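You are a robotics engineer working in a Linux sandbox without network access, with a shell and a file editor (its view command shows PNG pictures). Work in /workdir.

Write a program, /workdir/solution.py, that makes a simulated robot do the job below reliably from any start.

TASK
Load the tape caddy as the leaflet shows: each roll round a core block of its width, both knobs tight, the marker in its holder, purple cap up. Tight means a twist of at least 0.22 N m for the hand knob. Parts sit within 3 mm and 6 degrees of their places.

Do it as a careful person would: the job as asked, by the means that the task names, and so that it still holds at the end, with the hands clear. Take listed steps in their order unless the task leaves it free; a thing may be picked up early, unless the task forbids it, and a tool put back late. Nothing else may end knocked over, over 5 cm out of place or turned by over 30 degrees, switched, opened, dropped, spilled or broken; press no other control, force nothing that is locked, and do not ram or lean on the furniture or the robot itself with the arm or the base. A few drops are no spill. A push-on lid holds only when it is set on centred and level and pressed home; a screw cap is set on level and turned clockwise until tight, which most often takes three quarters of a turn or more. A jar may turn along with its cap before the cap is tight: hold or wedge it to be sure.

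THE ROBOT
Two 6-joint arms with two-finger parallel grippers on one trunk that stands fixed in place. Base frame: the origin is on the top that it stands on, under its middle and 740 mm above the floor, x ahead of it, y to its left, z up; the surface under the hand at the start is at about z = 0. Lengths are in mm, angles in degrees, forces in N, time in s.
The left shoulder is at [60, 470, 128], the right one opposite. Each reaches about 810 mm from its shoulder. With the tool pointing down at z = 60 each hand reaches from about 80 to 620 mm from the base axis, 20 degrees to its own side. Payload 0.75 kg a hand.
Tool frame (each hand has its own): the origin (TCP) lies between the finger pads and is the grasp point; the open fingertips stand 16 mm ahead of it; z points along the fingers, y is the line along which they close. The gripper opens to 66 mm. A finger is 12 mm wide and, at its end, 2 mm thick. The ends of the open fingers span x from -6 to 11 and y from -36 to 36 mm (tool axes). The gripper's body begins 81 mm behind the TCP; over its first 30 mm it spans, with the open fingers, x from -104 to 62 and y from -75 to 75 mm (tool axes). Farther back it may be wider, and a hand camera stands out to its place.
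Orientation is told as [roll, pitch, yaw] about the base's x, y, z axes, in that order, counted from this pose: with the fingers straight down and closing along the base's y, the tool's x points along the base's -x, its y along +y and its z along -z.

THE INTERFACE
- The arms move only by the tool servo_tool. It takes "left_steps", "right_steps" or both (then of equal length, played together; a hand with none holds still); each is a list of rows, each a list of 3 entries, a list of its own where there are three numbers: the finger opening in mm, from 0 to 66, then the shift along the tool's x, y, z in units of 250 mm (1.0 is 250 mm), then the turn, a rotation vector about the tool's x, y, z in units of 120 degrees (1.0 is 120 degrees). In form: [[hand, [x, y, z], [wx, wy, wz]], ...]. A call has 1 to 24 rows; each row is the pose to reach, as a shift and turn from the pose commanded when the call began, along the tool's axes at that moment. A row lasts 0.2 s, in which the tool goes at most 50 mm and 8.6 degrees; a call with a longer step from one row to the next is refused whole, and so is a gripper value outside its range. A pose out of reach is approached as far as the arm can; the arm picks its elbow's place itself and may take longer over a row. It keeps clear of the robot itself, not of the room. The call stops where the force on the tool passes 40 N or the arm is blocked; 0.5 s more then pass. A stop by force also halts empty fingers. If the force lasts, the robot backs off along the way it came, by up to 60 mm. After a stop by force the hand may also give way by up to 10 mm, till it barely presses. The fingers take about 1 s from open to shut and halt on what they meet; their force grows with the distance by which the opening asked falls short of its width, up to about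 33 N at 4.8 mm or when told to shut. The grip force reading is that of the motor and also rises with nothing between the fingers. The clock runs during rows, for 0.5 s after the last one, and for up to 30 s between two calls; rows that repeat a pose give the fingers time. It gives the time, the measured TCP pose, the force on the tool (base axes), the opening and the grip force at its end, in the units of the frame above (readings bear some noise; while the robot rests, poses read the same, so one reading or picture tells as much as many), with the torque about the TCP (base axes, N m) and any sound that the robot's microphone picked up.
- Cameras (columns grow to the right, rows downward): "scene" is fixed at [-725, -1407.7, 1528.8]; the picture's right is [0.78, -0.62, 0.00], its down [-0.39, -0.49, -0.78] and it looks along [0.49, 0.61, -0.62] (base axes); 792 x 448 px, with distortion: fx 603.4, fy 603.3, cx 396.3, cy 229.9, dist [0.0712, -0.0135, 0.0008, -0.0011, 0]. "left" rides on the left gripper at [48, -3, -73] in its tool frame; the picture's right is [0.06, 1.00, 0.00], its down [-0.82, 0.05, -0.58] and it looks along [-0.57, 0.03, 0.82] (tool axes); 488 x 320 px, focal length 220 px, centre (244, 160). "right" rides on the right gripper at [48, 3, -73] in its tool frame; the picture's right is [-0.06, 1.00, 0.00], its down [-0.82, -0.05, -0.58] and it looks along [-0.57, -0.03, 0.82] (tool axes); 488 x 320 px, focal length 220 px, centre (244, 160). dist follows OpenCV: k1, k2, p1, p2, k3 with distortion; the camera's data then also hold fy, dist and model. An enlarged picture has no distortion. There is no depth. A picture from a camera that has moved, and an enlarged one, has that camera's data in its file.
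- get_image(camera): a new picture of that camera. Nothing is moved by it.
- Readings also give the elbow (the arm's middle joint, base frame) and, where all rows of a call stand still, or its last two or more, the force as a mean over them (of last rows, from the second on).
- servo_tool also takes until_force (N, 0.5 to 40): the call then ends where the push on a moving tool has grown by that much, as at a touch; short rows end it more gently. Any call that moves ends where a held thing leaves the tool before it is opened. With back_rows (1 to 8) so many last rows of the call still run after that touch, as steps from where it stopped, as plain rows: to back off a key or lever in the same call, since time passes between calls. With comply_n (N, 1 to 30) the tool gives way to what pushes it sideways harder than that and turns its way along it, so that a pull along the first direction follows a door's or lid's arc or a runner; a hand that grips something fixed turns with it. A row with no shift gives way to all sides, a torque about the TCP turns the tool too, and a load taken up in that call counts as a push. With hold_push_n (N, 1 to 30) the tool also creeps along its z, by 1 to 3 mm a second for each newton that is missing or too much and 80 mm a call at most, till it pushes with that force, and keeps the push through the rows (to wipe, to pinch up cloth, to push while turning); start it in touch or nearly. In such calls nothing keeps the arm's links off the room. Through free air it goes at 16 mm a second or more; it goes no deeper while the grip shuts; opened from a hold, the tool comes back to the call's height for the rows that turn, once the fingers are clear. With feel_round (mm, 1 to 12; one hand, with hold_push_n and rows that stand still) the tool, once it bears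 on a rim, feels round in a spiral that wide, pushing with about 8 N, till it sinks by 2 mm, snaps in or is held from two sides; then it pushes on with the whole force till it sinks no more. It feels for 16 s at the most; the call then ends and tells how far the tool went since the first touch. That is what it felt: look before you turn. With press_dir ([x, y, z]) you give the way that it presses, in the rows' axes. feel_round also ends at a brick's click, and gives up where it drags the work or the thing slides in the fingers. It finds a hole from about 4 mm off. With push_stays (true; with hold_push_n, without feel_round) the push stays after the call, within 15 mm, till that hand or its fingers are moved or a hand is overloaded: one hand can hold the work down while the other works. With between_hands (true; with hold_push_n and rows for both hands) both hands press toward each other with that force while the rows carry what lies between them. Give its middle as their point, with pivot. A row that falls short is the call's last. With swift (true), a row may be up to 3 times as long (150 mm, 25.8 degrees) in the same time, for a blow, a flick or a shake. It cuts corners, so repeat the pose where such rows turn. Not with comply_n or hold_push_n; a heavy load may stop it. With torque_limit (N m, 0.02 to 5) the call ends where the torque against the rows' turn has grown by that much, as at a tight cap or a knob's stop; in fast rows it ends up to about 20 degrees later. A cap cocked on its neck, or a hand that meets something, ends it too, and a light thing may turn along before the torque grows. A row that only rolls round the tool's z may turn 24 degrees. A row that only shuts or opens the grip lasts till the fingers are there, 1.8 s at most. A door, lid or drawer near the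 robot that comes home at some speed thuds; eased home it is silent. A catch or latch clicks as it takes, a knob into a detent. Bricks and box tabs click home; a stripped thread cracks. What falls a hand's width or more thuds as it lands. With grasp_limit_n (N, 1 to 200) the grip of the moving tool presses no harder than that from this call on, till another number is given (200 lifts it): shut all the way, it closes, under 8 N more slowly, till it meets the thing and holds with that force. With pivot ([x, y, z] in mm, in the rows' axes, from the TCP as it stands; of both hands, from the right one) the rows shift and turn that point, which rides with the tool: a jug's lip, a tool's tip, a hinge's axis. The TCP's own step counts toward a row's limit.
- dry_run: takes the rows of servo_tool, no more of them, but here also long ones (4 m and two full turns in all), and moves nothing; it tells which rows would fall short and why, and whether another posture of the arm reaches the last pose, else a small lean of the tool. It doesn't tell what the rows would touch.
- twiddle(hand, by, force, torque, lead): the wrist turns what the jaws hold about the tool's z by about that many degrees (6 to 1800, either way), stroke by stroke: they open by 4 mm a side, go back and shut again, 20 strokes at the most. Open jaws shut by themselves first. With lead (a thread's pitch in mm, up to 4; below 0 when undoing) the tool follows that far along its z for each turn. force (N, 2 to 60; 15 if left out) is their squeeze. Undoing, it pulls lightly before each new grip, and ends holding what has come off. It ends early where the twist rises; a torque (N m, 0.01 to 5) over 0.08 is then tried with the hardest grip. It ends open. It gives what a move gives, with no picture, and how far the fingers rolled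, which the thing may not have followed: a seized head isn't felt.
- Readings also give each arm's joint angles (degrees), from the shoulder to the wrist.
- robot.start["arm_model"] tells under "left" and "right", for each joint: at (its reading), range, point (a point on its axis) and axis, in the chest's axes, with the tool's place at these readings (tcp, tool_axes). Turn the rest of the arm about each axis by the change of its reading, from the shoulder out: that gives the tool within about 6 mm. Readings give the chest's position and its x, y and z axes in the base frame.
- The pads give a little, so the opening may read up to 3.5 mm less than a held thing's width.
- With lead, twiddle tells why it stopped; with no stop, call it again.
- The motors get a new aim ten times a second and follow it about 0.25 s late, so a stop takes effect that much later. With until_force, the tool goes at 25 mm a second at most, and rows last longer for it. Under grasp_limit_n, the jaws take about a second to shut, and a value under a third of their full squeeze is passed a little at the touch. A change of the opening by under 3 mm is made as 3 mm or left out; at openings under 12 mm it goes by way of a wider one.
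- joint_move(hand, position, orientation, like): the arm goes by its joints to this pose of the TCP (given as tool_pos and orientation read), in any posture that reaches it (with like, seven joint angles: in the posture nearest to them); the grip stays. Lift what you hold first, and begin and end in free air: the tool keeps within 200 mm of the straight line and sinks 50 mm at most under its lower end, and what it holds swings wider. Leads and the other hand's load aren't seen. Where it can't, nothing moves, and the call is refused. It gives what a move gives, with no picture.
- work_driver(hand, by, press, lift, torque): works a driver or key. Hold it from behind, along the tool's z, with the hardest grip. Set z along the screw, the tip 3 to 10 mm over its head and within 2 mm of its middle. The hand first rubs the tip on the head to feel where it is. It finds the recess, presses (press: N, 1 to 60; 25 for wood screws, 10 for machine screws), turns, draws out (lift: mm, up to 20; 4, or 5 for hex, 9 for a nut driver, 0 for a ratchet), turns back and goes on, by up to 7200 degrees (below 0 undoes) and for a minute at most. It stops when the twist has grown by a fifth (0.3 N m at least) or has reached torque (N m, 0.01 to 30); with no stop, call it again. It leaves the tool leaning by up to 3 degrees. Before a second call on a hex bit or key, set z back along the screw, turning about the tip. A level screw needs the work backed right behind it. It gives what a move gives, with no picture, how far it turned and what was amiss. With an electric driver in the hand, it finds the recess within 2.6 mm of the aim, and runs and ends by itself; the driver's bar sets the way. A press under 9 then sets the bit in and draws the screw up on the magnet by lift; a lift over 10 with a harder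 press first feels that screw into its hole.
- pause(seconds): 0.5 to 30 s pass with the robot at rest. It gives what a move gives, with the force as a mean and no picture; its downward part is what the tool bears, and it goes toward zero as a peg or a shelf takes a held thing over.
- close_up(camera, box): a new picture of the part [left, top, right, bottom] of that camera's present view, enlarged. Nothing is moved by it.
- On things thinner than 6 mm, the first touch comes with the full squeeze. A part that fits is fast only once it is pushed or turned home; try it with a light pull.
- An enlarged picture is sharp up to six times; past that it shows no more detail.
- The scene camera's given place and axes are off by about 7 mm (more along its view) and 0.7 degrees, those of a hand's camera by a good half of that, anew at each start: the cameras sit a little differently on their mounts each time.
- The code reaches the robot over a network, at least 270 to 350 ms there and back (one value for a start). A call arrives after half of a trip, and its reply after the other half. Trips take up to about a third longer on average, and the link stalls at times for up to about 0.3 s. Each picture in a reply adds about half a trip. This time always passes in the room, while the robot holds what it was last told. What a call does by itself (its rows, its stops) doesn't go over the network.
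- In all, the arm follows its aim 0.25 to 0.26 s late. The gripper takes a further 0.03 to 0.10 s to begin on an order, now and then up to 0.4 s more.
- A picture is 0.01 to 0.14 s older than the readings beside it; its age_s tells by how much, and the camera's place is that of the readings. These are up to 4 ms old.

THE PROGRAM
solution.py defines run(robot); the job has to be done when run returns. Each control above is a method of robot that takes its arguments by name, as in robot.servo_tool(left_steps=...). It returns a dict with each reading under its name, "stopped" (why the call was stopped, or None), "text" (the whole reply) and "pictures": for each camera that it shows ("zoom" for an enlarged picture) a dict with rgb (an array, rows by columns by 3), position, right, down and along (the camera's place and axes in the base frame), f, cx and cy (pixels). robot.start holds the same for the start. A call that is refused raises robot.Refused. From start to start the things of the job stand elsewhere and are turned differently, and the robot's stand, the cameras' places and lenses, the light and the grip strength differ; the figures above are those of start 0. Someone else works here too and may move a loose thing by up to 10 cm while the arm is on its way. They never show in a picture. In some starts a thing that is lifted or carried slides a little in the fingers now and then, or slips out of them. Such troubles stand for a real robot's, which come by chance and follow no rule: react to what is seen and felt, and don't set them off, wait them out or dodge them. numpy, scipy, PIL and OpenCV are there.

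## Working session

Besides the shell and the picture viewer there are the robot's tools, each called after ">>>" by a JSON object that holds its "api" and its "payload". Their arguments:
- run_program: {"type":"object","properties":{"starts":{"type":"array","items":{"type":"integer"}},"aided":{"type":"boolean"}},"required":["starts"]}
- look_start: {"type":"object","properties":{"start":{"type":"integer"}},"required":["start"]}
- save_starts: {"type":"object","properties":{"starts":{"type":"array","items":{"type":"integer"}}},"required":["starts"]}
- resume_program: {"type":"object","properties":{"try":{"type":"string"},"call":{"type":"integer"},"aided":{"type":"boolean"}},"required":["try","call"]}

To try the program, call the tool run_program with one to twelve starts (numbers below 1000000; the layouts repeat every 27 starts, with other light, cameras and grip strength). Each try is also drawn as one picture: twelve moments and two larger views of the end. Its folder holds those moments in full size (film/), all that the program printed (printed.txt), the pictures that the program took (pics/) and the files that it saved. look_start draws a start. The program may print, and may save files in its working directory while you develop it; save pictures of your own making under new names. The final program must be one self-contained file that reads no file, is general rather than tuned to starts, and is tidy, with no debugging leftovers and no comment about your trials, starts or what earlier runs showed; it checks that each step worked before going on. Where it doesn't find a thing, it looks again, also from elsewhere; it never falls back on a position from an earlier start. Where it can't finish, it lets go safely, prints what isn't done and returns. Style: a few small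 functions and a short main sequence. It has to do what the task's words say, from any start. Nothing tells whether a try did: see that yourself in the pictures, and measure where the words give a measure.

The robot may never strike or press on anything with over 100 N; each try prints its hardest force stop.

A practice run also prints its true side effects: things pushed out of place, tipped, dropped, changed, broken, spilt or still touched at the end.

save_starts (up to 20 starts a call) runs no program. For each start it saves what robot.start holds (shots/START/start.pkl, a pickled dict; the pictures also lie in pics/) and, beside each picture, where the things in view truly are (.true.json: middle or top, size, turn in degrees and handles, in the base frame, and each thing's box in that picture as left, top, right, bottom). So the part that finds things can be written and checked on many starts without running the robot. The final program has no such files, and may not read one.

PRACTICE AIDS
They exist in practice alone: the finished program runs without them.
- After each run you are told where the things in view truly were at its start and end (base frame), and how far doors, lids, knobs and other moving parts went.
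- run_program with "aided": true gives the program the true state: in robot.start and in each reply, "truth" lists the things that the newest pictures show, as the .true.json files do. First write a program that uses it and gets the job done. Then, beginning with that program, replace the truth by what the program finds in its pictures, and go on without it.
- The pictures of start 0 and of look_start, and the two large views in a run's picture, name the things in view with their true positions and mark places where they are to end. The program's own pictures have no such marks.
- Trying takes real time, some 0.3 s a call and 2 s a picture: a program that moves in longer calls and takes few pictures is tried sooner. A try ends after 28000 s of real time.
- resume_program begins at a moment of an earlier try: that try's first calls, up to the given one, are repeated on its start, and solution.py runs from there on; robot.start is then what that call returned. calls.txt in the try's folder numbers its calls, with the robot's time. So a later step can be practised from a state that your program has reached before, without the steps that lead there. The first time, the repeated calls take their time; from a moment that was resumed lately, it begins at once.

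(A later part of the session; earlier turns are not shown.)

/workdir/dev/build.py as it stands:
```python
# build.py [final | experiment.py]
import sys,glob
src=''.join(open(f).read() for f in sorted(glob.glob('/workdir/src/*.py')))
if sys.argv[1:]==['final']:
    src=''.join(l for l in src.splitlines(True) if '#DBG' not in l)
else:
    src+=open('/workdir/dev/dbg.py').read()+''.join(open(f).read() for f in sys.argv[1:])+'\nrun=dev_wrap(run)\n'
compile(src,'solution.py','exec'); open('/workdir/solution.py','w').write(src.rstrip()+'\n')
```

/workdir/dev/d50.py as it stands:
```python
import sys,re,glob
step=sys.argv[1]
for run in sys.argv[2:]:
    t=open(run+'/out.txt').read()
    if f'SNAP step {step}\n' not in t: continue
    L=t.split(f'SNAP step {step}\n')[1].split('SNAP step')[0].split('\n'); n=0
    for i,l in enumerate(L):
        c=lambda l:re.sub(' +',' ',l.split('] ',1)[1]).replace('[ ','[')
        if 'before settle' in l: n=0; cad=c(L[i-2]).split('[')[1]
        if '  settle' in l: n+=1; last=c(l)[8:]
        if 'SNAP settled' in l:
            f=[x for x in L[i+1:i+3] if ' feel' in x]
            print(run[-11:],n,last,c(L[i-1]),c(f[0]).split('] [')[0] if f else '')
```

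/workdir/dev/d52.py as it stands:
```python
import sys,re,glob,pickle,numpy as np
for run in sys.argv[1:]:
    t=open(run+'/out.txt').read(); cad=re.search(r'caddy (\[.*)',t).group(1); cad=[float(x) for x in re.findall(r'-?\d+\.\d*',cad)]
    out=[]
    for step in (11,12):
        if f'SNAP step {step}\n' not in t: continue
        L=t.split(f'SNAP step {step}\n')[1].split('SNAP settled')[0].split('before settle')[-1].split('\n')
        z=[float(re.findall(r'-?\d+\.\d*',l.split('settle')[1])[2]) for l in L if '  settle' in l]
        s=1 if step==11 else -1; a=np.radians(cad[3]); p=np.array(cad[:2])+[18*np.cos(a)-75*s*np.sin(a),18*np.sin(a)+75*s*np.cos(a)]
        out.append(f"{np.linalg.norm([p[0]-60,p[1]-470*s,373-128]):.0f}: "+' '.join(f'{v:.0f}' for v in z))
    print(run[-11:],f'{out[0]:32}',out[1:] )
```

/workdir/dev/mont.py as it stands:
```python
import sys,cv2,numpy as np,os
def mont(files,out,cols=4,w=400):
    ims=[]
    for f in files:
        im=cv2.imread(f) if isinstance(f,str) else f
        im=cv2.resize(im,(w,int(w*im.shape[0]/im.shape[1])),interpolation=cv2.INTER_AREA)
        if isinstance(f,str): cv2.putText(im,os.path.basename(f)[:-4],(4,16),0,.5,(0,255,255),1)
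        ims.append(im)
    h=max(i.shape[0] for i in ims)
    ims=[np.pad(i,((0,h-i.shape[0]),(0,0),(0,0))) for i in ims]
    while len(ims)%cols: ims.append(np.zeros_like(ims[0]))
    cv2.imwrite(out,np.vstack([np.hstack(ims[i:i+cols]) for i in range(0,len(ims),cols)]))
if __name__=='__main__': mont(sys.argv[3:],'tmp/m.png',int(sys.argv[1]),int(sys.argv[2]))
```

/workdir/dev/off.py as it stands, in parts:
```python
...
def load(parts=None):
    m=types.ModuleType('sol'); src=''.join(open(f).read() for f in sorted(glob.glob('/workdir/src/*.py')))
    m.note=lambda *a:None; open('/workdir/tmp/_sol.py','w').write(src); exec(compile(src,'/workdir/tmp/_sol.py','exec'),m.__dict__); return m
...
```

>>> {"api": "run_program", "payload": {"starts": [41,17,45,116,66,95], "aided": true}}

```text
start 41: the program ran to its end; ended at 1412 s after 748 calls; force stops 0; side effects: none; picture: runs/050_start41/film.png
truly, at the start (base frame, mm): caddy base middle [395.0, -5.0, 72.0], turned -89.0 degrees; thick core block middle [373.0, -329.0, 31.0], turned -133.0 degrees; blue court tape middle [263.0, 240.0, 31.0], turned -90.0 degrees; thin core block middle [446.0, -235.0, 19.0], turned -90.0 degrees; green court tape middle [320.0, 360.0, 19.0], turned -90.0 degrees; thick core block middle [310.0, -235.0, 31.0], turned -90.0 degrees; red court tape middle [453.0, 360.0, 31.0], turned -90.0 degrees; thick core block middle [514.0, -235.0, 31.0], turned -90.0 degrees; orange court tape middle [493.0, 240.0, 31.0], turned -90.0 degrees; thin core block middle [378.0, -235.0, 19.0], turned -90.0 degrees; yellow court tape middle [378.0, 240.0, 19.0], turned -90.0 degrees; carrying yoke middle [177.0, -306.0, 7.0], turned -92.0 degrees; chalk marker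 middle [508.0, -380.0, 65.0], turned -90.0 degrees; hand knob middle [235.0, -299.0, 17.0], turned 96.0 degrees; hand knob middle [258.0, -462.0, 11.0], turned -92.0 degrees; parts tray middle [378.0, -300.0, 13.0], turned -90.0 degrees
truly, at the end (base frame, mm): caddy base middle [395.0, -6.0, 72.0], turned -88.0 degrees; thick core block middle [411.0, 68.0, 93.0], turned -89.0 degrees; blue court tape middle [412.0, 68.0, 43.0], turned -149.0 degrees; green court tape middle [415.0, -80.0, 31.0], turned -129.0 degrees; red court tape middle [412.0, 68.0, 93.0], turned -153.0 degrees; orange court tape middle [415.0, -80.0, 68.0], turned -132.0 degrees; thin core block middle [415.0, -80.0, 106.0], turned -88.0 degrees; yellow court tape middle [415.0, -81.0, 106.0], turned -114.0 degrees; carrying yoke middle [412.0, -5.0, 128.0], turned 91.0 degrees; chalk marker middle [336.0, -8.0, 77.0], turned -45.0 degrees; hand knob middle [410.0, 69.0, 145.0], turned -5.0 degrees; hand knob middle [415.0, -81.0, 145.0], turned 51.0 degrees; parts tray middle [378.0, 300.0, 8.0], turned -90.0 degrees; parts tray middle [378.0, -300.0, 13.0], turned -90.0 degrees
Trying again: the yoke does not lie in the hand as it should
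The caddy is loaded.

start 17: the program ran to its end; ended at 1405 s after 740 calls; force stops 0; side effects: none; picture: runs/050_start17/film.png
truly, at the start (base frame, mm): caddy base middle [393.0, 13.0, 72.0], turned -92.0 degrees; thick core block middle [215.0, -472.0, 25.0], turned 174.0 degrees; blue court tape middle [243.0, 238.0, 31.0], turned -90.0 degrees; thin core block middle [446.0, -235.0, 19.0], turned -90.0 degrees; green court tape middle [300.0, 357.0, 19.0], turned -90.0 degrees; thick core block middle [278.0, -244.0, 31.0], turned 60.0 degrees; red court tape middle [433.0, 357.0, 31.0], turned -90.0 degrees; thick core block middle [514.0, -235.0, 31.0], turned -90.0 degrees; orange court tape middle [473.0, 237.0, 31.0], turned -90.0 degrees; thin core block middle [378.0, -235.0, 19.0], turned -90.0 degrees; yellow court tape middle [358.0, 237.0, 19.0], turned -90.0 degrees; carrying yoke middle [348.0, -318.0, 13.0], turned 0.0 degrees; chalk marker middle [508.0, -380.0, 65.0], turned -90.0 degrees; hand knob middle [139.0, -327.0, 11.0], turned -9.0 degrees; parts tray middle [378.0, -300.0, 13.0], turned -90.0 degrees; parts tray middle [358.0, 297.0, 8.0], turned -90.0 degrees
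truly, at the end (base frame, mm): caddy base middle [388.0, 13.0, 72.0], turned -92.0 degrees; blue court tape middle [410.0, 86.0, 43.0], turned -168.0 degrees; green court tape middle [402.0, -61.0, 31.0], turned -132.0 degrees; thick core block middle [409.0, 87.0, 93.0], turned 87.0 degrees; red court tape middle [410.0, 86.0, 93.0], turned -152.0 degrees; orange court tape middle [404.0, -61.0, 68.0], turned -137.0 degrees; thin core block middle [404.0, -62.0, 106.0], turned -92.0 degrees; yellow court tape middle [404.0, -61.0, 106.0], turned -120.0 degrees; carrying yoke middle [406.0, 12.0, 128.0], turned 88.0 degrees; chalk marker middle [330.0, 15.0, 77.0], turned -44.0 degrees; hand knob middle [409.0, 88.0, 145.0], turned -180.0 degrees; hand knob middle [404.0, -62.0, 145.0], turned -128.0 degrees; parts tray middle [358.0, 297.0, 8.0], turned -90.0 degrees; parts tray middle [378.0, -300.0, 13.0], turned -90.0 degrees
Trying again: the green tape did not go down
The caddy is loaded.

start 45: the program ran to its end; ended at 1411 s after 756 calls; force stops 0; side effects: none; picture: runs/050_start45/film.png
truly, at the start (base frame, mm): caddy base middle [396.0, 20.0, 72.0], turned -90.0 degrees; thick core block middle [138.0, -252.0, 25.0], turned 26.0 degrees; blue court tape middle [263.0, 240.0, 31.0], turned -90.0 degrees; thin core block middle [446.0, -235.0, 19.0], turned -90.0 degrees; green court tape middle [320.0, 360.0, 19.0], turned -90.0 degrees; thick core block middle [310.0, -235.0, 31.0], turned -90.0 degrees; red court tape middle [453.0, 360.0, 31.0], turned -90.0 degrees; thick core block middle [514.0, -235.0, 31.0], turned -90.0 degrees; orange court tape middle [493.0, 240.0, 31.0], turned -90.0 degrees; thin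 core block middle [378.0, -235.0, 19.0], turned -90.0 degrees; yellow court tape middle [378.0, 240.0, 19.0], turned -90.0 degrees; carrying yoke middle [348.0, -318.0, 13.0], turned 0.0 degrees; chalk marker middle [508.0, -380.0, 65.0], turned -90.0 degrees; hand knob middle [139.0, -320.0, 11.0], turned -105.0 degrees; hand knob middle [342.0, -460.0, 11.0], turned -105.0 degrees; parts tray middle [378.0, 300.0, 8.0], turned -90.0 degrees
truly, at the end (base frame, mm): caddy base middle [391.0, 16.0, 72.0], turned -92.0 degrees; thick core block middle [412.0, 89.0, 43.0], turned 88.0 degrees; blue court tape middle [412.0, 89.0, 43.0], turned -154.0 degrees; green court tape middle [406.0, -59.0, 31.0], turned -136.0 degrees; thick core block middle [412.0, 90.0, 93.0], turned -93.0 degrees; red court tape middle [412.0, 89.0, 93.0], turned -165.0 degrees; thick core block middle [405.0, -59.0, 68.0], turned -92.0 degrees; orange court tape middle [406.0, -59.0, 68.0], turned -134.0 degrees; thin core block middle [406.0, -59.0, 106.0], turned -92.0 degrees; yellow court tape middle [406.0, -59.0, 106.0], turned -110.0 degrees; carrying yoke middle [408.0, 15.0, 128.0], turned 87.0 degrees; chalk marker middle [332.0, 18.0, 77.0], turned -43.0 degrees; hand knob middle [412.0, 90.0, 145.0], turned -48.0 degrees; hand knob middle [405.0, -60.0, 145.0], turned 52.0 degrees; parts tray middle [378.0, -300.0, 13.0], turned -90.0 degrees; parts tray middle [378.0, 300.0, 8.0], turned -90.0 degrees
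Trying again: the right arm was stopped: stopped in row 6 (right hand): the held thing left the tool; the commanded pose is now the measured one
The caddy is loaded.

start 116: the program ran to its end; ended at 1401 s after 739 calls; force stops 0; side effects: none; picture: runs/050_start116/film.png
truly, at the start (base frame, mm): caddy base middle [397.0, -16.0, 72.0], turned -89.0 degrees; thick core block middle [242.0, -235.0, 31.0], turned -90.0 degrees; blue court tape middle [237.0, 240.0, 31.0], turned -90.0 degrees; thin core block middle [446.0, -235.0, 19.0], turned -90.0 degrees; green court tape middle [295.0, 360.0, 19.0], turned -90.0 degrees; thick core block middle [310.0, -235.0, 31.0], turned -90.0 degrees; red court tape middle [428.0, 359.0, 31.0], turned -90.0 degrees; thick core block middle [514.0, -235.0, 31.0], turned -90.0 degrees; orange court tape middle [467.0, 239.0, 31.0], turned -90.0 degrees; thin core block middle [378.0, -235.0, 19.0], turned -90.0 degrees; yellow court tape middle [352.0, 240.0, 19.0], turned -90.0 degrees; carrying yoke middle [316.0, -333.0, 13.0], turned -1.0 degrees; chalk marker middle [508.0, -380.0, 65.0], turned -90.0 degrees; hand knob middle [277.0, -400.0, 17.0], turned -113.0 degrees; hand knob middle [396.0, -400.0, 17.0], turned 29.0 degrees; parts tray middle [352.0, 300.0, 8.0], turned -90.0 degrees
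truly, at the end (base frame, mm): caddy base middle [391.0, -16.0, 72.0], turned -89.0 degrees; thick core block middle [408.0, 60.0, 43.0], turned -90.0 degrees; blue court tape middle [409.0, 60.0, 43.0], turned -166.0 degrees; green court tape middle [411.0, -90.0, 31.0], turned -131.0 degrees; thick core block middle [408.0, 60.0, 93.0], turned -90.0 degrees; red court tape middle [409.0, 60.0, 93.0], turned -155.0 degrees; orange court tape middle [411.0, -90.0, 68.0], turned -128.0 degrees; thin core block middle [410.0, -90.0, 106.0], turned -89.0 degrees; yellow court tape middle [412.0, -90.0, 106.0], turned -117.0 degrees; carrying yoke middle [409.0, -15.0, 128.0], turned 91.0 degrees; chalk marker middle [333.0, -17.0, 77.0], turned -46.0 degrees; hand knob middle [408.0, 59.0, 145.0], turned 87.0 degrees; hand knob middle [410.0, -91.0, 145.0], turned 138.0 degrees; parts tray middle [352.0, 300.0, 8.0], turned -90.0 degrees; parts tray middle [378.0, -300.0, 13.0], turned -90.0 degrees
Trying again: the right arm was stopped: stopped in row 5 (right hand): the held thing left the tool; the commanded pose is now the measured one
Trying again: the right arm was stopped: stopped in row 5 (right hand): the held thing left the tool; the commanded pose is now the measured one
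The caddy is loaded.

start 66: the program ran to its end; ended at 1420 s after 766 calls; force stops 0; side effects: none; picture: runs/050_start66/film.png
truly, at the start (base frame, mm): caddy base middle [387.0, -15.0, 72.0], turned -90.0 degrees; thick core block middle [148.0, -239.0, 25.0], turned 111.0 degrees; blue court tape middle [267.0, 238.0, 31.0], turned -85.0 degrees; thin core block middle [446.0, -235.0, 19.0], turned -90.0 degrees; green court tape middle [314.0, 363.0, 19.0], turned -85.0 degrees; thick core block middle [281.0, -244.0, 31.0], turned -122.0 degrees; red court tape middle [446.0, 373.0, 31.0], turned -85.0 degrees; thick core block middle [514.0, -235.0, 31.0], turned -90.0 degrees; orange court tape middle [496.0, 257.0, 31.0], turned -85.0 degrees; thin core block middle [378.0, -235.0, 19.0], turned -90.0 degrees; yellow court tape middle [381.0, 248.0, 19.0], turned -85.0 degrees; carrying yoke middle [348.0, -318.0, 13.0], turned 0.0 degrees; chalk marker middle [508.0, -380.0, 65.0], turned -90.0 degrees; hand knob middle [135.0, -350.0, 11.0], turned 48.0 degrees; hand knob middle [305.0, -461.0, 11.0], turned 141.0 degrees; parts tray middle [378.0, -300.0, 13.0], turned -90.0 degrees
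truly, at the end (base frame, mm): caddy base middle [384.0, -14.0, 72.0], turned -89.0 degrees; thick core block middle [401.0, 61.0, 43.0], turned 91.0 degrees; blue court tape middle [401.0, 60.0, 43.0], turned -149.0 degrees; green court tape middle [404.0, -88.0, 31.0], turned -129.0 degrees; thick core block middle [402.0, 61.0, 93.0], turned -90.0 degrees; red court tape middle [403.0, 61.0, 93.0], turned -159.0 degrees; thick core block middle [403.0, -89.0, 68.0], turned -90.0 degrees; orange court tape middle [403.0, -89.0, 68.0], turned -130.0 degrees; thin core block middle [403.0, -89.0, 106.0], turned -88.0 degrees; yellow court tape middle [402.0, -89.0, 106.0], turned -110.0 degrees; carrying yoke middle [402.0, -13.0, 128.0], turned 91.0 degrees; chalk marker middle [326.0, -14.0, 77.0], turned -45.0 degrees; hand knob middle [401.0, 61.0, 145.0], turned -94.0 degrees; hand knob middle [403.0, -89.0, 145.0], turned -40.0 degrees; parts tray middle [376.0, 307.0, 8.0], turned -85.0 degrees; parts tray middle [378.0, -300.0, 13.0], turned -90.0 degrees
Trying again: the yoke did not go down
Trying again: the hand knob has slid in the fingers
The caddy is loaded.

start 95: the program ran to its end; ended at 1391 s after 757 calls; force stops 0; side effects: none; picture: runs/050_start95/film.png
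truly, at the start (base frame, mm): caddy base middle [395.0, -5.0, 72.0], turned -89.0 degrees; thick core block middle [373.0, -329.0, 31.0], turned -133.0 degrees; blue court tape middle [263.0, 240.0, 31.0], turned -90.0 degrees; thin core block middle [446.0, -235.0, 19.0], turned -90.0 degrees; green court tape middle [320.0, 360.0, 19.0], turned -90.0 degrees; thick core block middle [310.0, -235.0, 31.0], turned -90.0 degrees; red court tape middle [453.0, 360.0, 31.0], turned -90.0 degrees; thick core block middle [514.0, -235.0, 31.0], turned -90.0 degrees; orange court tape middle [493.0, 240.0, 31.0], turned -90.0 degrees; thin core block middle [378.0, -235.0, 19.0], turned -90.0 degrees; yellow court tape middle [378.0, 240.0, 19.0], turned -90.0 degrees; carrying yoke middle [177.0, -306.0, 7.0], turned -92.0 degrees; chalk marker middle [508.0, -380.0, 65.0], turned -90.0 degrees; hand knob middle [235.0, -299.0, 17.0], turned 96.0 degrees; hand knob middle [258.0, -462.0, 11.0], turned -92.0 degrees; parts tray middle [378.0, -300.0, 13.0], turned -90.0 degrees
truly, at the end (base frame, mm): caddy base middle [393.0, -6.0, 72.0], turned -89.0 degrees; thick core block middle [410.0, 69.0, 93.0], turned -90.0 degrees; blue court tape middle [411.0, 69.0, 43.0], turned -147.0 degrees; green court tape middle [412.0, -79.0, 31.0], turned -131.0 degrees; thick core block middle [410.0, 69.0, 43.0], turned -91.0 degrees; red court tape middle [411.0, 68.0, 93.0], turned -150.0 degrees; thick core block middle [413.0, -80.0, 68.0], turned -89.0 degrees; orange court tape middle [413.0, -80.0, 68.0], turned -125.0 degrees; thin core block middle [413.0, -80.0, 106.0], turned -89.0 degrees; yellow court tape middle [413.0, -80.0, 106.0], turned -112.0 degrees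; carrying yoke middle [410.0, -5.0, 128.0], turned 91.0 degrees; chalk marker middle [335.0, -7.0, 77.0], turned -45.0 degrees; hand knob middle [410.0, 69.0, 145.0], turned -4.0 degrees; hand knob middle [413.0, -81.0, 145.0], turned 48.0 degrees; parts tray middle [378.0, -300.0, 13.0], turned -90.0 degrees; parts tray middle [378.0, 300.0, 8.0], turned -90.0 degrees
The caddy is loaded.
```

```bash
cd /workdir; python3 dev/d52.py runs/050*; for r in runs/050*; do echo $r $(grep -E " lean| draw| thread" $r/out.txt | sed -E 's/ +/ /g; s/^\[[0-9 ]*\]//; s/(thread [-0-9. ]*)\[.*/\1/'); done;  python3 dev/d50.py 10 runs/050* | cut -c1-130
```

```text
50_start116 596: -2                          ['576: -1']
050_start17 574: -1                          ['593: 0 -1']
050_start41 587: -0                          ['583: -1']
050_start45 572: 1 1 0 -1                    ['596: 1']
050_start66 590: -0 0 -0 0 -0 1              ['569: 1']
050_start95 587: -1                          ['583: -1 -1 -1 1']
runs/050_start116 lean 2.50 thread 0.26 1.25 lean 0.00 thread 1.30 0.57
runs/050_start17 lean 0.00 thread 1.21 0.55 lean 1.04 thread 0.88 1.31
runs/050_start41 draw [ 178.05 -325.45 29.19] [ 148.08 -324.05 29.19] drawn [ 152.36 -322.24 29.29] [3.5, 1.9, 7.1] lean 0.00 thread 0.77 0.67 lean 0.00 thread 1.19 0.78
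runs/050_start45 lean 0.00 thread 0.80 0.79 lean 2.50 thread 0.75 0.42
runs/050_start66 lean 0.95 thread 0.83 0.44 lean 0.00 lean 0.00 thread 0.89 0.58
runs/050_start95 draw [ 177. -325.26 29.26] [ 147.03 -323.99 29.26] drawn [ 150.98 -322.21 29.49] [3.4, 1.7, 5.9] lean 0.00 thread 1.42 0.36 lean 0.00 thread 0.51 0.62
50_start116 1 [0.6 0.06 -0.52 -0.41 0.11 0.03] off [0.41 -0.39 -0.9 ] feel [0.07 -0.74 -6.2 -0.34 0.19 -0.16
050_start17 3 [-0.34 0.1 0.86 -0.22 -0.01 -0.04] off [-0.05 0.17 0.49] feel [-0.11 0.43 -3.39 -0.1 -0.28 -0.13
050_start41 1 [-0.23 -0.24 -0.21 0.04 -0.03 0. ] off [-0.18 -0.43 -0.67] feel [-0.88 1.04 -10.51 -0.74 0.38 0.25
050_start45 6 [1.53 0.66 0.44 -0.17 -0.27 -0.38] off [-0.2 -0.36 -0.73] feel [-0.34 -0.72 -2.54 -0.22 0.31 -0.11
050_start66 1 [0.49 -0.06 -0.15 0.46 0.02 0.26] off [0.41 0.35 -0.13] feel [0.4 -2.79 -24.99 -1.84 1.11 -0.02
050_start66 1 [-0.27 -0.2 -1.95 -0.05 0.12 -0.03] off [0.11 -0.37 -2.21] feel [0.49 -0.36 -4.95 -0.46 0.25 0.15
050_start95 4 [0.59 -0.35 0.8 0.07 0.2 0.24] off [0.46 -0.45 1.28] feel [0.45 -0.56 -2.4 -0.36 -0.24 -0.08
```

```bash
cd /workdir; f() { grep -v -E "cand|SNAP" runs/$1/out.txt | grep -B$2 -A$3 "TROUBLE $4" | sed -E 's/ +/ /g; s/\[ /[/g; s/stopped in row ([0-9]+).*pose now l/row \1/' | cut -c1-120; echo; }; f 050_start41 7 9 "the yoke"; f 050_start17 12 12 "the green"; f 050_start66 10 10 "the yoke"; f 050_start116 3 2 "the right";  f 050_start45 3 2 "the right"
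```

```text
[449 788] confirm yoke 0.90 [-0.69 -0.22 0.22 0. -0. -0.05]
[451 790] confirm yoke 0.95 [-0.37 -0.28 0. -0.01 -0. -0. ]
[452 794] feel [-0.19 -0.22 -0.4 -0.24 -0.2 0.22] [-0.5, 0.5, 2.7]
[453 795] feel [-1.07 0.36 0.82 0.07 0.06 0.34] [-0.4, -0.6, 1.9]
[454 796] gap 31.00 31.60
[456 798] regard yoke 0.88 [2.02 0.63 3.99 0.07 5.74 0.22] 31.30
[460 809] regard yoke 0.28 [3.22 1.59 -5.74 0.26 1.98 -0.54] 31.30
[460 809] TROUBLE the yoke does not lie in the hand as it should
[462 812] regard yoke 0.36 [7.99 -1.86 -8.16 0.31 6.38 1.21] 31.30
[463 812] set_down right [204.87 -41.41 18.44] 90.00 20.90 0.00
[466 821] stopped right stopped in row 11 (right hand): the force on the tool changed by as much as was asked; the comma
[466 821] feel [-0.42 -1.15 -2.63 -0.52 0.17 -0.05] [-0.5, -3.4, 3.8]
[477 842] found yoke [205.17 2.07 6.59] 0.01 0.96
[479 842] pick right yoke [205.32 -38.82 19.16] 90.21 14.99 0
[481 860] confirm yoke 0.90 [0.34 -0.88 -0.06 -0.02 -0. -0.07]
[483 862] confirm yoke 0.92 [0.04 0.25 -0.13 -0.02 -0. -0.02]
[484 865] feel [1.41 3.56 2.12 0.79 -0.09 0.02] [-1.8, -4.1, 1.7]

[190 339] caddy_in 0.89 [0.53 -1.28 0.73 0.15 -0.08 -0.25]
[190 339] caddy_in 0.90 [0.05 -0.1 0.75 0.14 -0.09 0. ]
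[193 347] settle [0.12 -1.02 -1.68 -0.3 0.58 0.07]
[194 349] settle [0.32 1.22 1.19 -0.26 -0.51 -0.06]
[195 352] settle [1.14 1.62 2.52 0.6 -0.44 0.06]
[196 354] settle [0.7 -0.2 1.2 0.33 -0.04 0.03]
[197 354] regard green tape 0.91 [0.17 -0.13 0.08 -0.02 0.08 -0.11] 14.30
[197 354] off [0.59 0.07 1.39]
[198 357] stopped right row 8 [367.82 -53.65 63.59] [-2.2, -0.6, -0.3]
[198 357] feel [-1.8 -6.07 -25. -1.01 0.84 -0.74] [-2.2, -0.6, -0.3]
[199 360] stopped right row 7 [367.76 -52.85 62.33] [-2.3, -2.0, -0.8]
[199 360] feel [-1.75 -6.87 -23.73 -1.89 1.12 -0.43] [-2.3, -2.0, -0.8]
[200 360] TROUBLE the green tape did not go down
[202 362] regard green tape 0.88 [-0.28 -0.95 -1.85 1.34 2.63 -0.62] 14.60
[206 367] regard green tape 0.93 [0.6 1.04 0.49 -0.32 0.36 0.19] 14.60
[206 367] caddy_in 0.89 [-0.09 -0.09 0.9 0.1 -0.08 -0. ]
[206 367] caddy_in 0.89 [-0.01 -0.01 0.89 0.1 -0.08 0. ]
[209 375] settle [0.07 -2.42 -1.47 -0.1 0.33 -0.04]
[210 378] settle [-0.03 1.55 0.64 0.04 -0.39 0.06]
[211 380] settle [0.18 0.77 -0.99 0.07 0.04 0.11]
[212 382] settle [0.29 0.58 -0.27 -0.01 -0.04 -0.15]
[213 382] regard green tape 0.90 [0. -0. 0.06 0.01 -0.33 -0.02] 14.60
[213 382] off [0.31 0.43 -0.18]
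[214 386] feel [-0.35 -0.93 -2.36 0.01 -0.11 0.21] [-1.9, -3.9, 6.0]
[218 391] caddy_in 0.93 [0.34 0.12 0.36 0.02 -0.04 0.08]

[456 792] regard yoke 0.96 [-0.31 -0.02 -0.13 -0.24 -0.13 0.06] 31.20
[456 792] caddy_in 0.87 [-0.11 0.3 0.19 0.01 -0.21 0.17]
[456 792] caddy_in 0.87 [-0.01 0.03 0.18 0.02 -0.23 0.02]
[459 800] settle [0.49 -0.06 -0.15 0.46 0.02 0.26]
[460 800] regard yoke 0.95 [0.18 0.11 -0.36 -0.24 0.05 0. ] 31.20
[460 800] off [0.41 0.35 -0.13]
[461 803] stopped right row 9 [404.13 -51.94 160.52] [-1.2, 0.3, 0.8]
[461 803] feel [0.4 -2.79 -24.99 -1.84 1.11 -0.02] [-1.2, 0.3, 0.8]
[462 805] stopped right row 7 [403.32 -54.33 160. ] [3.9, 3.3, 4.6]
[462 805] feel [1.22 -0.4 -24.48 -1.35 1. -0.46] [3.9, 3.3, 4.6]
[463 805] TROUBLE the yoke did not go down
[465 807] regard yoke 0.96 [-0.1 -0.42 -0.37 0.44 1.19 -0.1 ] 31.10
[467 809] regard yoke 0.94 [0.56 -0.02 1.4 0.4 -0. -0.06] 31.10
[467 809] caddy_in 0.82 [0.37 -0.05 0.27 0.08 -0.16 0.08]
[467 809] caddy_in 0.80 [0.03 -0.01 0.29 0.08 -0.13 -0.03]
[470 817] settle [-0.27 -0.2 -1.95 -0.05 0.12 -0.03]
[471 817] regard yoke 0.95 [-0.21 0.4 -0.18 -0.26 0.07 0.11] 31.10
[471 817] off [0.11 -0.37 -2.21]
[472 820] feel [0.49 -0.36 -4.95 -0.46 0.25 0.15] [5.4, 6.7, 1.9]
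[473 821] feel [0.39 -0.35 -2.95 -0.46 0.34 -0.02] [1.9, 1.7, 1.9]
[477 826] caddy_in 0.91 [-0.34 -0.26 0.1 -0.09 0.16 -0.23]

[349 603] feel [-0.11 -1. -1.11 -0.01 0.25 0.22] [0.9, 0.5, 2.4]
[350 605] gap 33.00 22.90
[351 607] stopped right stopped in row 5 (right hand): the held thing left the tool; the commanded pose is now the measu
[351 607] TROUBLE the right arm was stopped: stopped in row 5 (right hand): the held thing left the tool; the commanded 
[362 629] found thin core block [380.94 -233.63 17.92] 0.00 0.93
[364 629] pick right thin core block [380.94 -234.04 30.71] 89.85 20.00 0
--
[370 647] feel [1.69 -0.1 1.4 -0.03 -0.42 -0.29] [0.1, -0.5, 2.2]
[371 648] gap 33.00 23.80
[372 651] stopped right stopped in row 5 (right hand): the held thing left the tool; the commanded pose is now the measu
[372 651] TROUBLE the right arm was stopped: stopped in row 5 (right hand): the held thing left the tool; the commanded 
[384 674] found thin core block [379.13 -232.57 17.91] 0.00 0.95
[386 674] pick right thin core block [379.12 -232.98 30.7 ] 89.46 20.00 0

[466 813] regard hand knob 0.89 [-0.39 0.31 0.54 -0.33 0.52 0.06] 30.80
[467 813] set_down right [205.51 0.93 22.88] 90.00 0.54 0.00
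[468 816] stopped right stopped in row 6 (right hand): the held thing left the tool; the commanded pose is now the measu
[468 816] TROUBLE the right arm was stopped: stopped in row 6 (right hand): the held thing left the tool; the commanded 
[479 837] found hand knob [109.05 -242.46 10.4 ] 178.58 0.85
[479 837] redness None
```

```bash
cd /workdir; python3 dev/build.py final && awk 'length>120' solution.py; md5sum solution.py && cp solution.py bak/final_v11.py; grep -n -i -E "truth|open\(|note\(|snap\(|show\(|DBG|pickle" solution.py
```

```text
2f5f93f69392ad5e6b8c53b407f40999  solution.py
```

>>> {"api": "run_program", "payload": {"starts": [20,21,22,23,24,25,26]}}

```text
start 20: the program ran to its end; ended at 1329 s after 704 calls; force stops 0; side effects: none; picture: runs/051_start20/film.png
truly, at the start (base frame, mm): caddy base middle [395.0, -6.0, 72.0], turned -91.0 degrees; thick core block middle [131.0, -236.0, 25.0], turned 116.0 degrees; blue court tape middle [248.0, 237.0, 31.0], turned -93.0 degrees; thin core block middle [446.0, -235.0, 19.0], turned -90.0 degrees; green court tape middle [311.0, 354.0, 19.0], turned -93.0 degrees; thick core block middle [310.0, -235.0, 31.0], turned -90.0 degrees; red court tape middle [444.0, 348.0, 31.0], turned -93.0 degrees; thick core block middle [514.0, -235.0, 31.0], turned -90.0 degrees; orange court tape middle [478.0, 226.0, 31.0], turned -93.0 degrees; thin core block middle [378.0, -235.0, 19.0], turned -90.0 degrees; yellow court tape middle [363.0, 232.0, 19.0], turned -93.0 degrees; carrying yoke middle [348.0, -318.0, 13.0], turned 0.0 degrees; chalk marker middle [508.0, -380.0, 65.0], turned -90.0 degrees; hand knob middle [306.0, -371.0, 17.0], turned 80.0 degrees; hand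 knob middle [302.0, -443.0, 11.0], turned -169.0 degrees; parts tray middle [366.0, 291.0, 8.0], turned -93.0 degrees
truly, at the end (base frame, mm): caddy base middle [390.0, -4.0, 72.0], turned -90.0 degrees; thick core block middle [407.0, 70.0, 43.0], turned 90.0 degrees; blue court tape middle [407.0, 70.0, 43.0], turned -152.0 degrees; green court tape middle [407.0, -78.0, 31.0], turned -134.0 degrees; thick core block middle [407.0, 71.0, 93.0], turned -90.0 degrees; red court tape middle [406.0, 70.0, 93.0], turned -152.0 degrees; orange court tape middle [409.0, -78.0, 68.0], turned -133.0 degrees; thin core block middle [408.0, -79.0, 106.0], turned -89.0 degrees; yellow court tape middle [410.0, -78.0, 106.0], turned -119.0 degrees; carrying yoke middle [407.0, -4.0, 128.0], turned -89.0 degrees; chalk marker middle [332.0, -5.0, 77.0], turned -45.0 degrees; hand knob middle [408.0, -79.0, 145.0], turned -83.0 degrees; hand knob middle [407.0, 71.0, 145.0], turned 44.0 degrees; parts tray middle [366.0, 291.0, 8.0], turned -93.0 degrees; parts tray middle [378.0, -300.0, 13.0], turned -90.0 degrees
The caddy is loaded.

start 21: the program ran to its end; ended at 1404 s after 729 calls; force stops 0; side effects: none; picture: runs/051_start21/film.png
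truly, at the start (base frame, mm): caddy base middle [380.0, -14.0, 72.0], turned -90.0 degrees; thick core block middle [336.0, -458.0, 25.0], turned -19.0 degrees; blue court tape middle [268.0, 238.0, 31.0], turned -91.0 degrees; thin core block middle [446.0, -235.0, 19.0], turned -90.0 degrees; green court tape middle [327.0, 357.0, 19.0], turned -91.0 degrees; red court tape middle [460.0, 356.0, 31.0], turned -91.0 degrees; thick core block middle [514.0, -235.0, 31.0], turned -90.0 degrees; orange court tape middle [498.0, 235.0, 31.0], turned -91.0 degrees; thin core block middle [378.0, -235.0, 19.0], turned -90.0 degrees; yellow court tape middle [383.0, 237.0, 19.0], turned -91.0 degrees; carrying yoke middle [348.0, -318.0, 13.0], turned 0.0 degrees; chalk marker middle [508.0, -380.0, 65.0], turned -90.0 degrees; hand knob middle [159.0, -313.0, 11.0], turned -112.0 degrees; hand knob middle [224.0, -248.0, 17.0], turned -14.0 degrees; parts tray middle [378.0, -300.0, 13.0], turned -90.0 degrees; parts tray middle [384.0, 297.0, 8.0], turned -91.0 degrees
truly, at the end (base frame, mm): caddy base middle [378.0, -13.0, 72.0], turned -89.0 degrees; thick core block middle [394.0, 63.0, 93.0], turned 91.0 degrees; blue court tape middle [394.0, 62.0, 43.0], turned -151.0 degrees; green court tape middle [398.0, -86.0, 31.0], turned -132.0 degrees; red court tape middle [394.0, 62.0, 93.0], turned -162.0 degrees; orange court tape middle [398.0, -87.0, 68.0], turned -129.0 degrees; thin core block middle [398.0, -87.0, 106.0], turned -88.0 degrees; yellow court tape middle [398.0, -88.0, 106.0], turned -121.0 degrees; carrying yoke middle [396.0, -12.0, 128.0], turned 92.0 degrees; chalk marker middle [320.0, -14.0, 77.0], turned -44.0 degrees; hand knob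 middle [394.0, 63.0, 145.0], turned 132.0 degrees; hand knob middle [398.0, -87.0, 145.0], turned -172.0 degrees; parts tray middle [384.0, 297.0, 8.0], turned -91.0 degrees; parts tray middle [378.0, -300.0, 13.0], turned -90.0 degrees
The caddy is loaded.

start 22: the program ran to its end; ended at 1325 s after 708 calls; force stops 0; side effects: none; picture: runs/051_start22/film.png
truly, at the start (base frame, mm): caddy base middle [390.0, -11.0, 72.0], turned -86.0 degrees; thick core block middle [147.0, -268.0, 25.0], turned -27.0 degrees; blue court tape middle [250.0, 239.0, 31.0], turned -93.0 degrees; thin core block middle [446.0, -235.0, 19.0], turned -90.0 degrees; green court tape middle [314.0, 356.0, 19.0], turned -93.0 degrees; thick core block middle [310.0, -235.0, 31.0], turned -90.0 degrees; red court tape middle [446.0, 349.0, 31.0], turned -93.0 degrees; thick core block middle [514.0, -235.0, 31.0], turned -90.0 degrees; orange court tape middle [480.0, 227.0, 31.0], turned -93.0 degrees; thin core block middle [378.0, -235.0, 19.0], turned -90.0 degrees; yellow court tape middle [365.0, 233.0, 19.0], turned -93.0 degrees; carrying yoke middle [348.0, -318.0, 13.0], turned 0.0 degrees; chalk marker middle [508.0, -380.0, 65.0], turned -90.0 degrees; hand knob middle [233.0, -462.0, 11.0], turned 160.0 degrees; hand knob middle [351.0, -463.0, 11.0], turned 114.0 degrees; parts tray middle [378.0, -300.0, 13.0], turned -90.0 degrees
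truly, at the end (base frame, mm): caddy base middle [388.0, -10.0, 72.0], turned -85.0 degrees; blue court tape middle [401.0, 65.0, 43.0], turned -150.0 degrees; green court tape middle [412.0, -82.0, 31.0], turned -133.0 degrees; thick core block middle [400.0, 66.0, 93.0], turned -86.0 degrees; red court tape middle [400.0, 66.0, 93.0], turned -160.0 degrees; orange court tape middle [414.0, -83.0, 68.0], turned -132.0 degrees; thin core block middle [412.0, -83.0, 106.0], turned -85.0 degrees; yellow court tape middle [412.0, -82.0, 106.0], turned -119.0 degrees; carrying yoke middle [407.0, -8.0, 128.0], turned 95.0 degrees; chalk marker middle [330.0, -15.0, 77.0], turned -45.0 degrees; hand knob middle [400.0, 66.0, 145.0], turned 87.0 degrees; hand knob middle [412.0, -84.0, 145.0], turned -40.0 degrees; parts tray middle [368.0, 293.0, 8.0], turned -93.0 degrees; parts tray middle [378.0, -300.0, 13.0], turned -90.0 degrees
Trying again: the green tape did not go down
The caddy is loaded.

start 23: the program ran to its end; ended at 1466 s after 759 calls; force stops 0; side effects: none; picture: runs/051_start23/film.png
truly, at the start (base frame, mm): caddy base middle [388.0, -13.0, 72.0], turned -89.0 degrees; thick core block middle [229.0, -246.0, 31.0], turned 84.0 degrees; blue court tape middle [266.0, 236.0, 31.0], turned -88.0 degrees; thin core block middle [446.0, -235.0, 19.0], turned -90.0 degrees; green court tape middle [319.0, 358.0, 19.0], turned -88.0 degrees; thick core block middle [310.0, -235.0, 31.0], turned -90.0 degrees; red court tape middle [452.0, 363.0, 31.0], turned -88.0 degrees; thick core block middle [514.0, -235.0, 31.0], turned -90.0 degrees; orange court tape middle [496.0, 244.0, 31.0], turned -88.0 degrees;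 thin core block middle [378.0, -235.0, 19.0], turned -90.0 degrees; yellow court tape middle [381.0, 240.0, 19.0], turned -88.0 degrees; carrying yoke middle [348.0, -318.0, 13.0], turned 0.0 degrees; chalk marker middle [508.0, -380.0, 65.0], turned -90.0 degrees; hand knob middle [282.0, -451.0, 11.0], turned 18.0 degrees; hand knob middle [147.0, -265.0, 11.0], turned 116.0 degrees; parts tray middle [379.0, 300.0, 8.0], turned -88.0 degrees
truly, at the end (base frame, mm): caddy base middle [383.0, -14.0, 72.0], turned -89.0 degrees; thick core block middle [400.0, 61.0, 43.0], turned 89.0 degrees; blue court tape middle [398.0, 61.0, 43.0], turned -149.0 degrees; green court tape middle [402.0, -88.0, 31.0], turned -131.0 degrees; thick core block middle [400.0, 60.0, 93.0], turned -90.0 degrees; red court tape middle [400.0, 60.0, 93.0], turned -162.0 degrees; orange court tape middle [402.0, -88.0, 68.0], turned -128.0 degrees; thin core block middle [402.0, -88.0, 106.0], turned -89.0 degrees; yellow court tape middle [404.0, -88.0, 106.0], turned -112.0 degrees; carrying yoke middle [402.0, -13.0, 128.0], turned 91.0 degrees; hand knob middle [402.0, -89.0, 145.0], turned 141.0 degrees; hand knob middle [400.0, 61.0, 145.0], turned -4.0 degrees; parts tray middle [379.0, 300.0, 8.0], turned -88.0 degrees; parts tray middle [378.0, -300.0, 13.0], turned -90.0 degrees
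Trying again: the blue tape did not go down
Trying again: the blue tape did not go down
The caddy is loaded.

start 24: the program ran to its end; ended at 1294 s after 695 calls; force stops 0; side effects: none; picture: runs/051_start24/film.png
truly, at the start (base frame, mm): caddy base middle [391.0, 4.0, 72.0], turned -93.0 degrees; thick core block middle [142.0, -325.0, 25.0], turned 54.0 degrees; blue court tape middle [248.0, 242.0, 31.0], turned -90.0 degrees; thin core block middle [446.0, -235.0, 19.0], turned -90.0 degrees; green court tape middle [306.0, 361.0, 19.0], turned -90.0 degrees; thick core block middle [262.0, -249.0, 31.0], turned 112.0 degrees; red court tape middle [439.0, 361.0, 31.0], turned -90.0 degrees; thick core block middle [514.0, -235.0, 31.0], turned -90.0 degrees; orange court tape middle [478.0, 241.0, 31.0], turned -90.0 degrees; thin core block middle [378.0, -235.0, 19.0], turned -90.0 degrees; yellow court tape middle [363.0, 241.0, 19.0], turned -90.0 degrees; carrying yoke middle [348.0, -318.0, 13.0], turned 0.0 degrees; chalk marker middle [508.0, -380.0, 65.0], turned -90.0 degrees; hand knob middle [306.0, -473.0, 11.0], turned -20.0 degrees; hand knob middle [355.0, -400.0, 17.0], turned -164.0 degrees; parts tray middle [378.0, -300.0, 13.0], turned -90.0 degrees
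truly, at the end (base frame, mm): caddy base middle [386.0, 4.0, 72.0], turned -93.0 degrees; blue court tape middle [407.0, 77.0, 43.0], turned -168.0 degrees; green court tape middle [400.0, -70.0, 31.0], turned -136.0 degrees; thick core block middle [407.0, 78.0, 93.0], turned 87.0 degrees; red court tape middle [407.0, 78.0, 93.0], turned -165.0 degrees; orange court tape middle [402.0, -72.0, 68.0], turned -138.0 degrees; thin core block middle [400.0, -71.0, 106.0], turned -92.0 degrees; yellow court tape middle [400.0, -72.0, 106.0], turned -109.0 degrees; carrying yoke middle [404.0, 4.0, 128.0], turned 88.0 degrees; chalk marker middle [327.0, 7.0, 77.0], turned -43.0 degrees; hand knob middle [407.0, 78.0, 145.0], turned -92.0 degrees; hand knob middle [400.0, -72.0, 145.0], turned -38.0 degrees; parts tray middle [364.0, 301.0, 8.0], turned -90.0 degrees; parts tray middle [378.0, -300.0, 13.0], turned -90.0 degrees
The caddy is loaded.

start 25: the program ran to its end; ended at 1361 s after 761 calls; force stops 0; side effects: none; picture: runs/051_start25/film.png
truly, at the start (base frame, mm): caddy base middle [391.0, -10.0, 72.0], turned -86.0 degrees; thick core block middle [137.0, -307.0, 25.0], turned -17.0 degrees; blue court tape middle [243.0, 241.0, 31.0], turned -93.0 degrees; thin core block middle [446.0, -235.0, 19.0], turned -90.0 degrees; green court tape middle [306.0, 358.0, 19.0], turned -93.0 degrees; thick core block middle [310.0, -235.0, 31.0], turned -90.0 degrees; red court tape middle [439.0, 351.0, 31.0], turned -93.0 degrees; thick core block middle [514.0, -235.0, 31.0], turned -90.0 degrees; orange court tape middle [473.0, 229.0, 31.0], turned -93.0 degrees; thin core block middle [378.0, -235.0, 19.0], turned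 -90.0 degrees; yellow court tape middle [358.0, 235.0, 19.0], turned -93.0 degrees; carrying yoke middle [348.0, -318.0, 13.0], turned 0.0 degrees; chalk marker middle [508.0, -380.0, 65.0], turned -90.0 degrees; hand knob middle [197.0, -464.0, 11.0], turned -179.0 degrees; hand knob middle [263.0, -463.0, 11.0], turned 27.0 degrees; parts tray middle [378.0, -300.0, 13.0], turned -90.0 degrees
truly, at the end (base frame, mm): caddy base middle [389.0, -9.0, 72.0], turned -86.0 degrees; thick core block middle [401.0, 66.0, 43.0], turned 96.0 degrees; blue court tape middle [401.0, 66.0, 43.0], turned -159.0 degrees; green court tape middle [412.0, -81.0, 31.0], turned -131.0 degrees; thick core block middle [401.0, 66.0, 93.0], turned -86.0 degrees; red court tape middle [401.0, 66.0, 93.0], turned -148.0 degrees; orange court tape middle [413.0, -82.0, 68.0], turned -125.0 degrees; thin core block middle [412.0, -82.0, 106.0], turned -85.0 degrees; yellow court tape middle [414.0, -81.0, 106.0], turned -114.0 degrees; carrying yoke middle [407.0, -7.0, 128.0], turned 94.0 degrees; chalk marker middle [331.0, -13.0, 77.0], turned -47.0 degrees; hand knob middle [401.0, 67.0, 145.0], turned 89.0 degrees; hand knob middle [412.0, -82.0, 145.0], turned -131.0 degrees; parts tray middle [361.0, 295.0, 8.0], turned -93.0 degrees; parts tray middle [380.0, -295.0, 13.0], turned -91.0 degrees
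The caddy is loaded.

start 26: the program ran to its end; ended at 1543 s after 846 calls; force stops 0; side effects: none; picture: runs/051_start26/film.png
truly, at the start (base frame, mm): caddy base middle [394.0, 2.0, 72.0], turned -89.0 degrees; thick core block middle [151.0, -225.0, 25.0], turned -15.0 degrees; blue court tape middle [264.0, 240.0, 31.0], turned -88.0 degrees; thin core block middle [446.0, -235.0, 19.0], turned -90.0 degrees; green court tape middle [318.0, 362.0, 19.0], turned -88.0 degrees; thick core block middle [310.0, -235.0, 31.0], turned -90.0 degrees; red court tape middle [451.0, 366.0, 31.0], turned -88.0 degrees; thick core block middle [514.0, -235.0, 31.0], turned -90.0 degrees; orange court tape middle [494.0, 247.0, 31.0], turned -88.0 degrees; thin core block middle [378.0, -235.0, 19.0], turned -90.0 degrees; yellow court tape middle [379.0, 244.0, 19.0], turned -88.0 degrees; carrying yoke middle [348.0, -318.0, 13.0], turned 0.0 degrees; chalk marker middle [508.0, -380.0, 65.0], turned -90.0 degrees; hand knob middle [323.0, -457.0, 11.0], turned 60.0 degrees; hand knob middle [195.0, -453.0, 11.0], turned -115.0 degrees; parts tray middle [378.0, 304.0, 8.0], turned -88.0 degrees
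truly, at the end (base frame, mm): caddy base middle [389.0, 4.0, 72.0], turned -88.0 degrees; thick core block middle [405.0, 79.0, 43.0], turned -88.0 degrees; blue court tape middle [405.0, 78.0, 43.0], turned -156.0 degrees; green court tape middle [409.0, -69.0, 31.0], turned -128.0 degrees; thick core block middle [405.0, 79.0, 93.0], turned -88.0 degrees; red court tape middle [405.0, 78.0, 93.0], turned -147.0 degrees; orange court tape middle [410.0, -69.0, 68.0], turned -126.0 degrees; thin core block middle [410.0, -70.0, 106.0], turned -87.0 degrees; yellow court tape middle [410.0, -69.0, 106.0], turned -111.0 degrees; carrying yoke middle [407.0, 5.0, 128.0], turned 92.0 degrees; chalk marker middle [331.0, 2.0, 77.0], turned -46.0 degrees; hand knob middle [410.0, -71.0, 145.0], turned -172.0 degrees; hand knob middle [405.0, 79.0, 145.0], turned -180.0 degrees; parts tray middle [380.0, -295.0, 13.0], turned -91.0 degrees; parts tray middle [378.0, 304.0, 8.0], turned -88.0 degrees
The caddy is loaded.
```

```bash
cd /workdir; python3 dev/mont.py 4 400 $(for r in runs/051*; do ls $r/pics/*.png | tail -1; done); python3 - <<'E'
import json,glob
for r in (25,26):
  for f in sorted(glob.glob(f'/workdir/runs/051_start{r}/pics/*.json')):
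    d=json.load(open(f)); n=f.split('/')[-1][:5]
    if n[-1]=='r' and int(n[:3])>78 and d['position'][1]<-200: print(n[:3],[round(x) for x in d.get('position',[])],end='; ')
  print()
E
```

```text
084 [96, -289, 199]; 086 [95, -288, 154]; 092 [96, -290, 150]; 141 [441, -332, 168]; 143 [448, -317, 118]; 150 [342, -209, 284]; 152 [409, -337, 291]; 155 [538, -288, 301]; 172 [366, -223, 282]; 174 [426, -354, 290]; 178 [560, -313, 296]; 183 [443, -342, 160]; 186 [444, -324, 124]; 191 [445, -310, 112]; 289 [308, -284, 216]; 291 [308, -279, 161]; 297 [308, -281, 156]; 336 [509, -331, 184]; 338 [513, -316, 139]; 343 [510, -303, 133]; 441 [376, -332, 164]; 443 [375, -319, 121]; 449 [377, -303, 116]; 517 [220, -315, 164]; 519 [231, -313, 116]; 525 [241, -317, 116]; 567 [214, -456, 187]; 569 [194, -463, 143]; 574 [182, -469, 142]; 692 [215, -463, 182]; 694 [215, -466, 131]; 700 [214, -465, 129]; 793 [427, -399, 252]; 795 [436, -393, 215]; 800 [446, -388, 268]; 
083 [200, -284, 351]; 085 [288, -313, 361]; 088 [399, -349, 312]; 090 [346, -269, 337]; 094 [349, -455, 345]; 096 [394, -309, 343]; 120 [108, -208, 202]; 122 [107, -208, 150]; 129 [218, -234, 306]; 185 [440, -333, 166]; 187 [448, -317, 118]; 193 [440, -303, 110]; 306 [309, -276, 213]; 309 [306, -281, 166]; 314 [308, -282, 158]; 353 [512, -332, 184]; 355 [515, -315, 139]; 360 [509, -302, 130]; 495 [377, -333, 164]; 497 [373, -317, 121]; 502 [372, -304, 112]; 602 [220, -314, 166]; 604 [232, -313, 117]; 609 [240, -316, 116]; 655 [171, -448, 184]; 657 [160, -449, 138]; 662 [156, -451, 134]; 779 [318, -504, 184]; 781 [314, -504, 131]; 786 [313, -506, 130]; 882 [426, -397, 247]; 884 [437, -391, 214]; 889 [447, -386, 264]; 
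```

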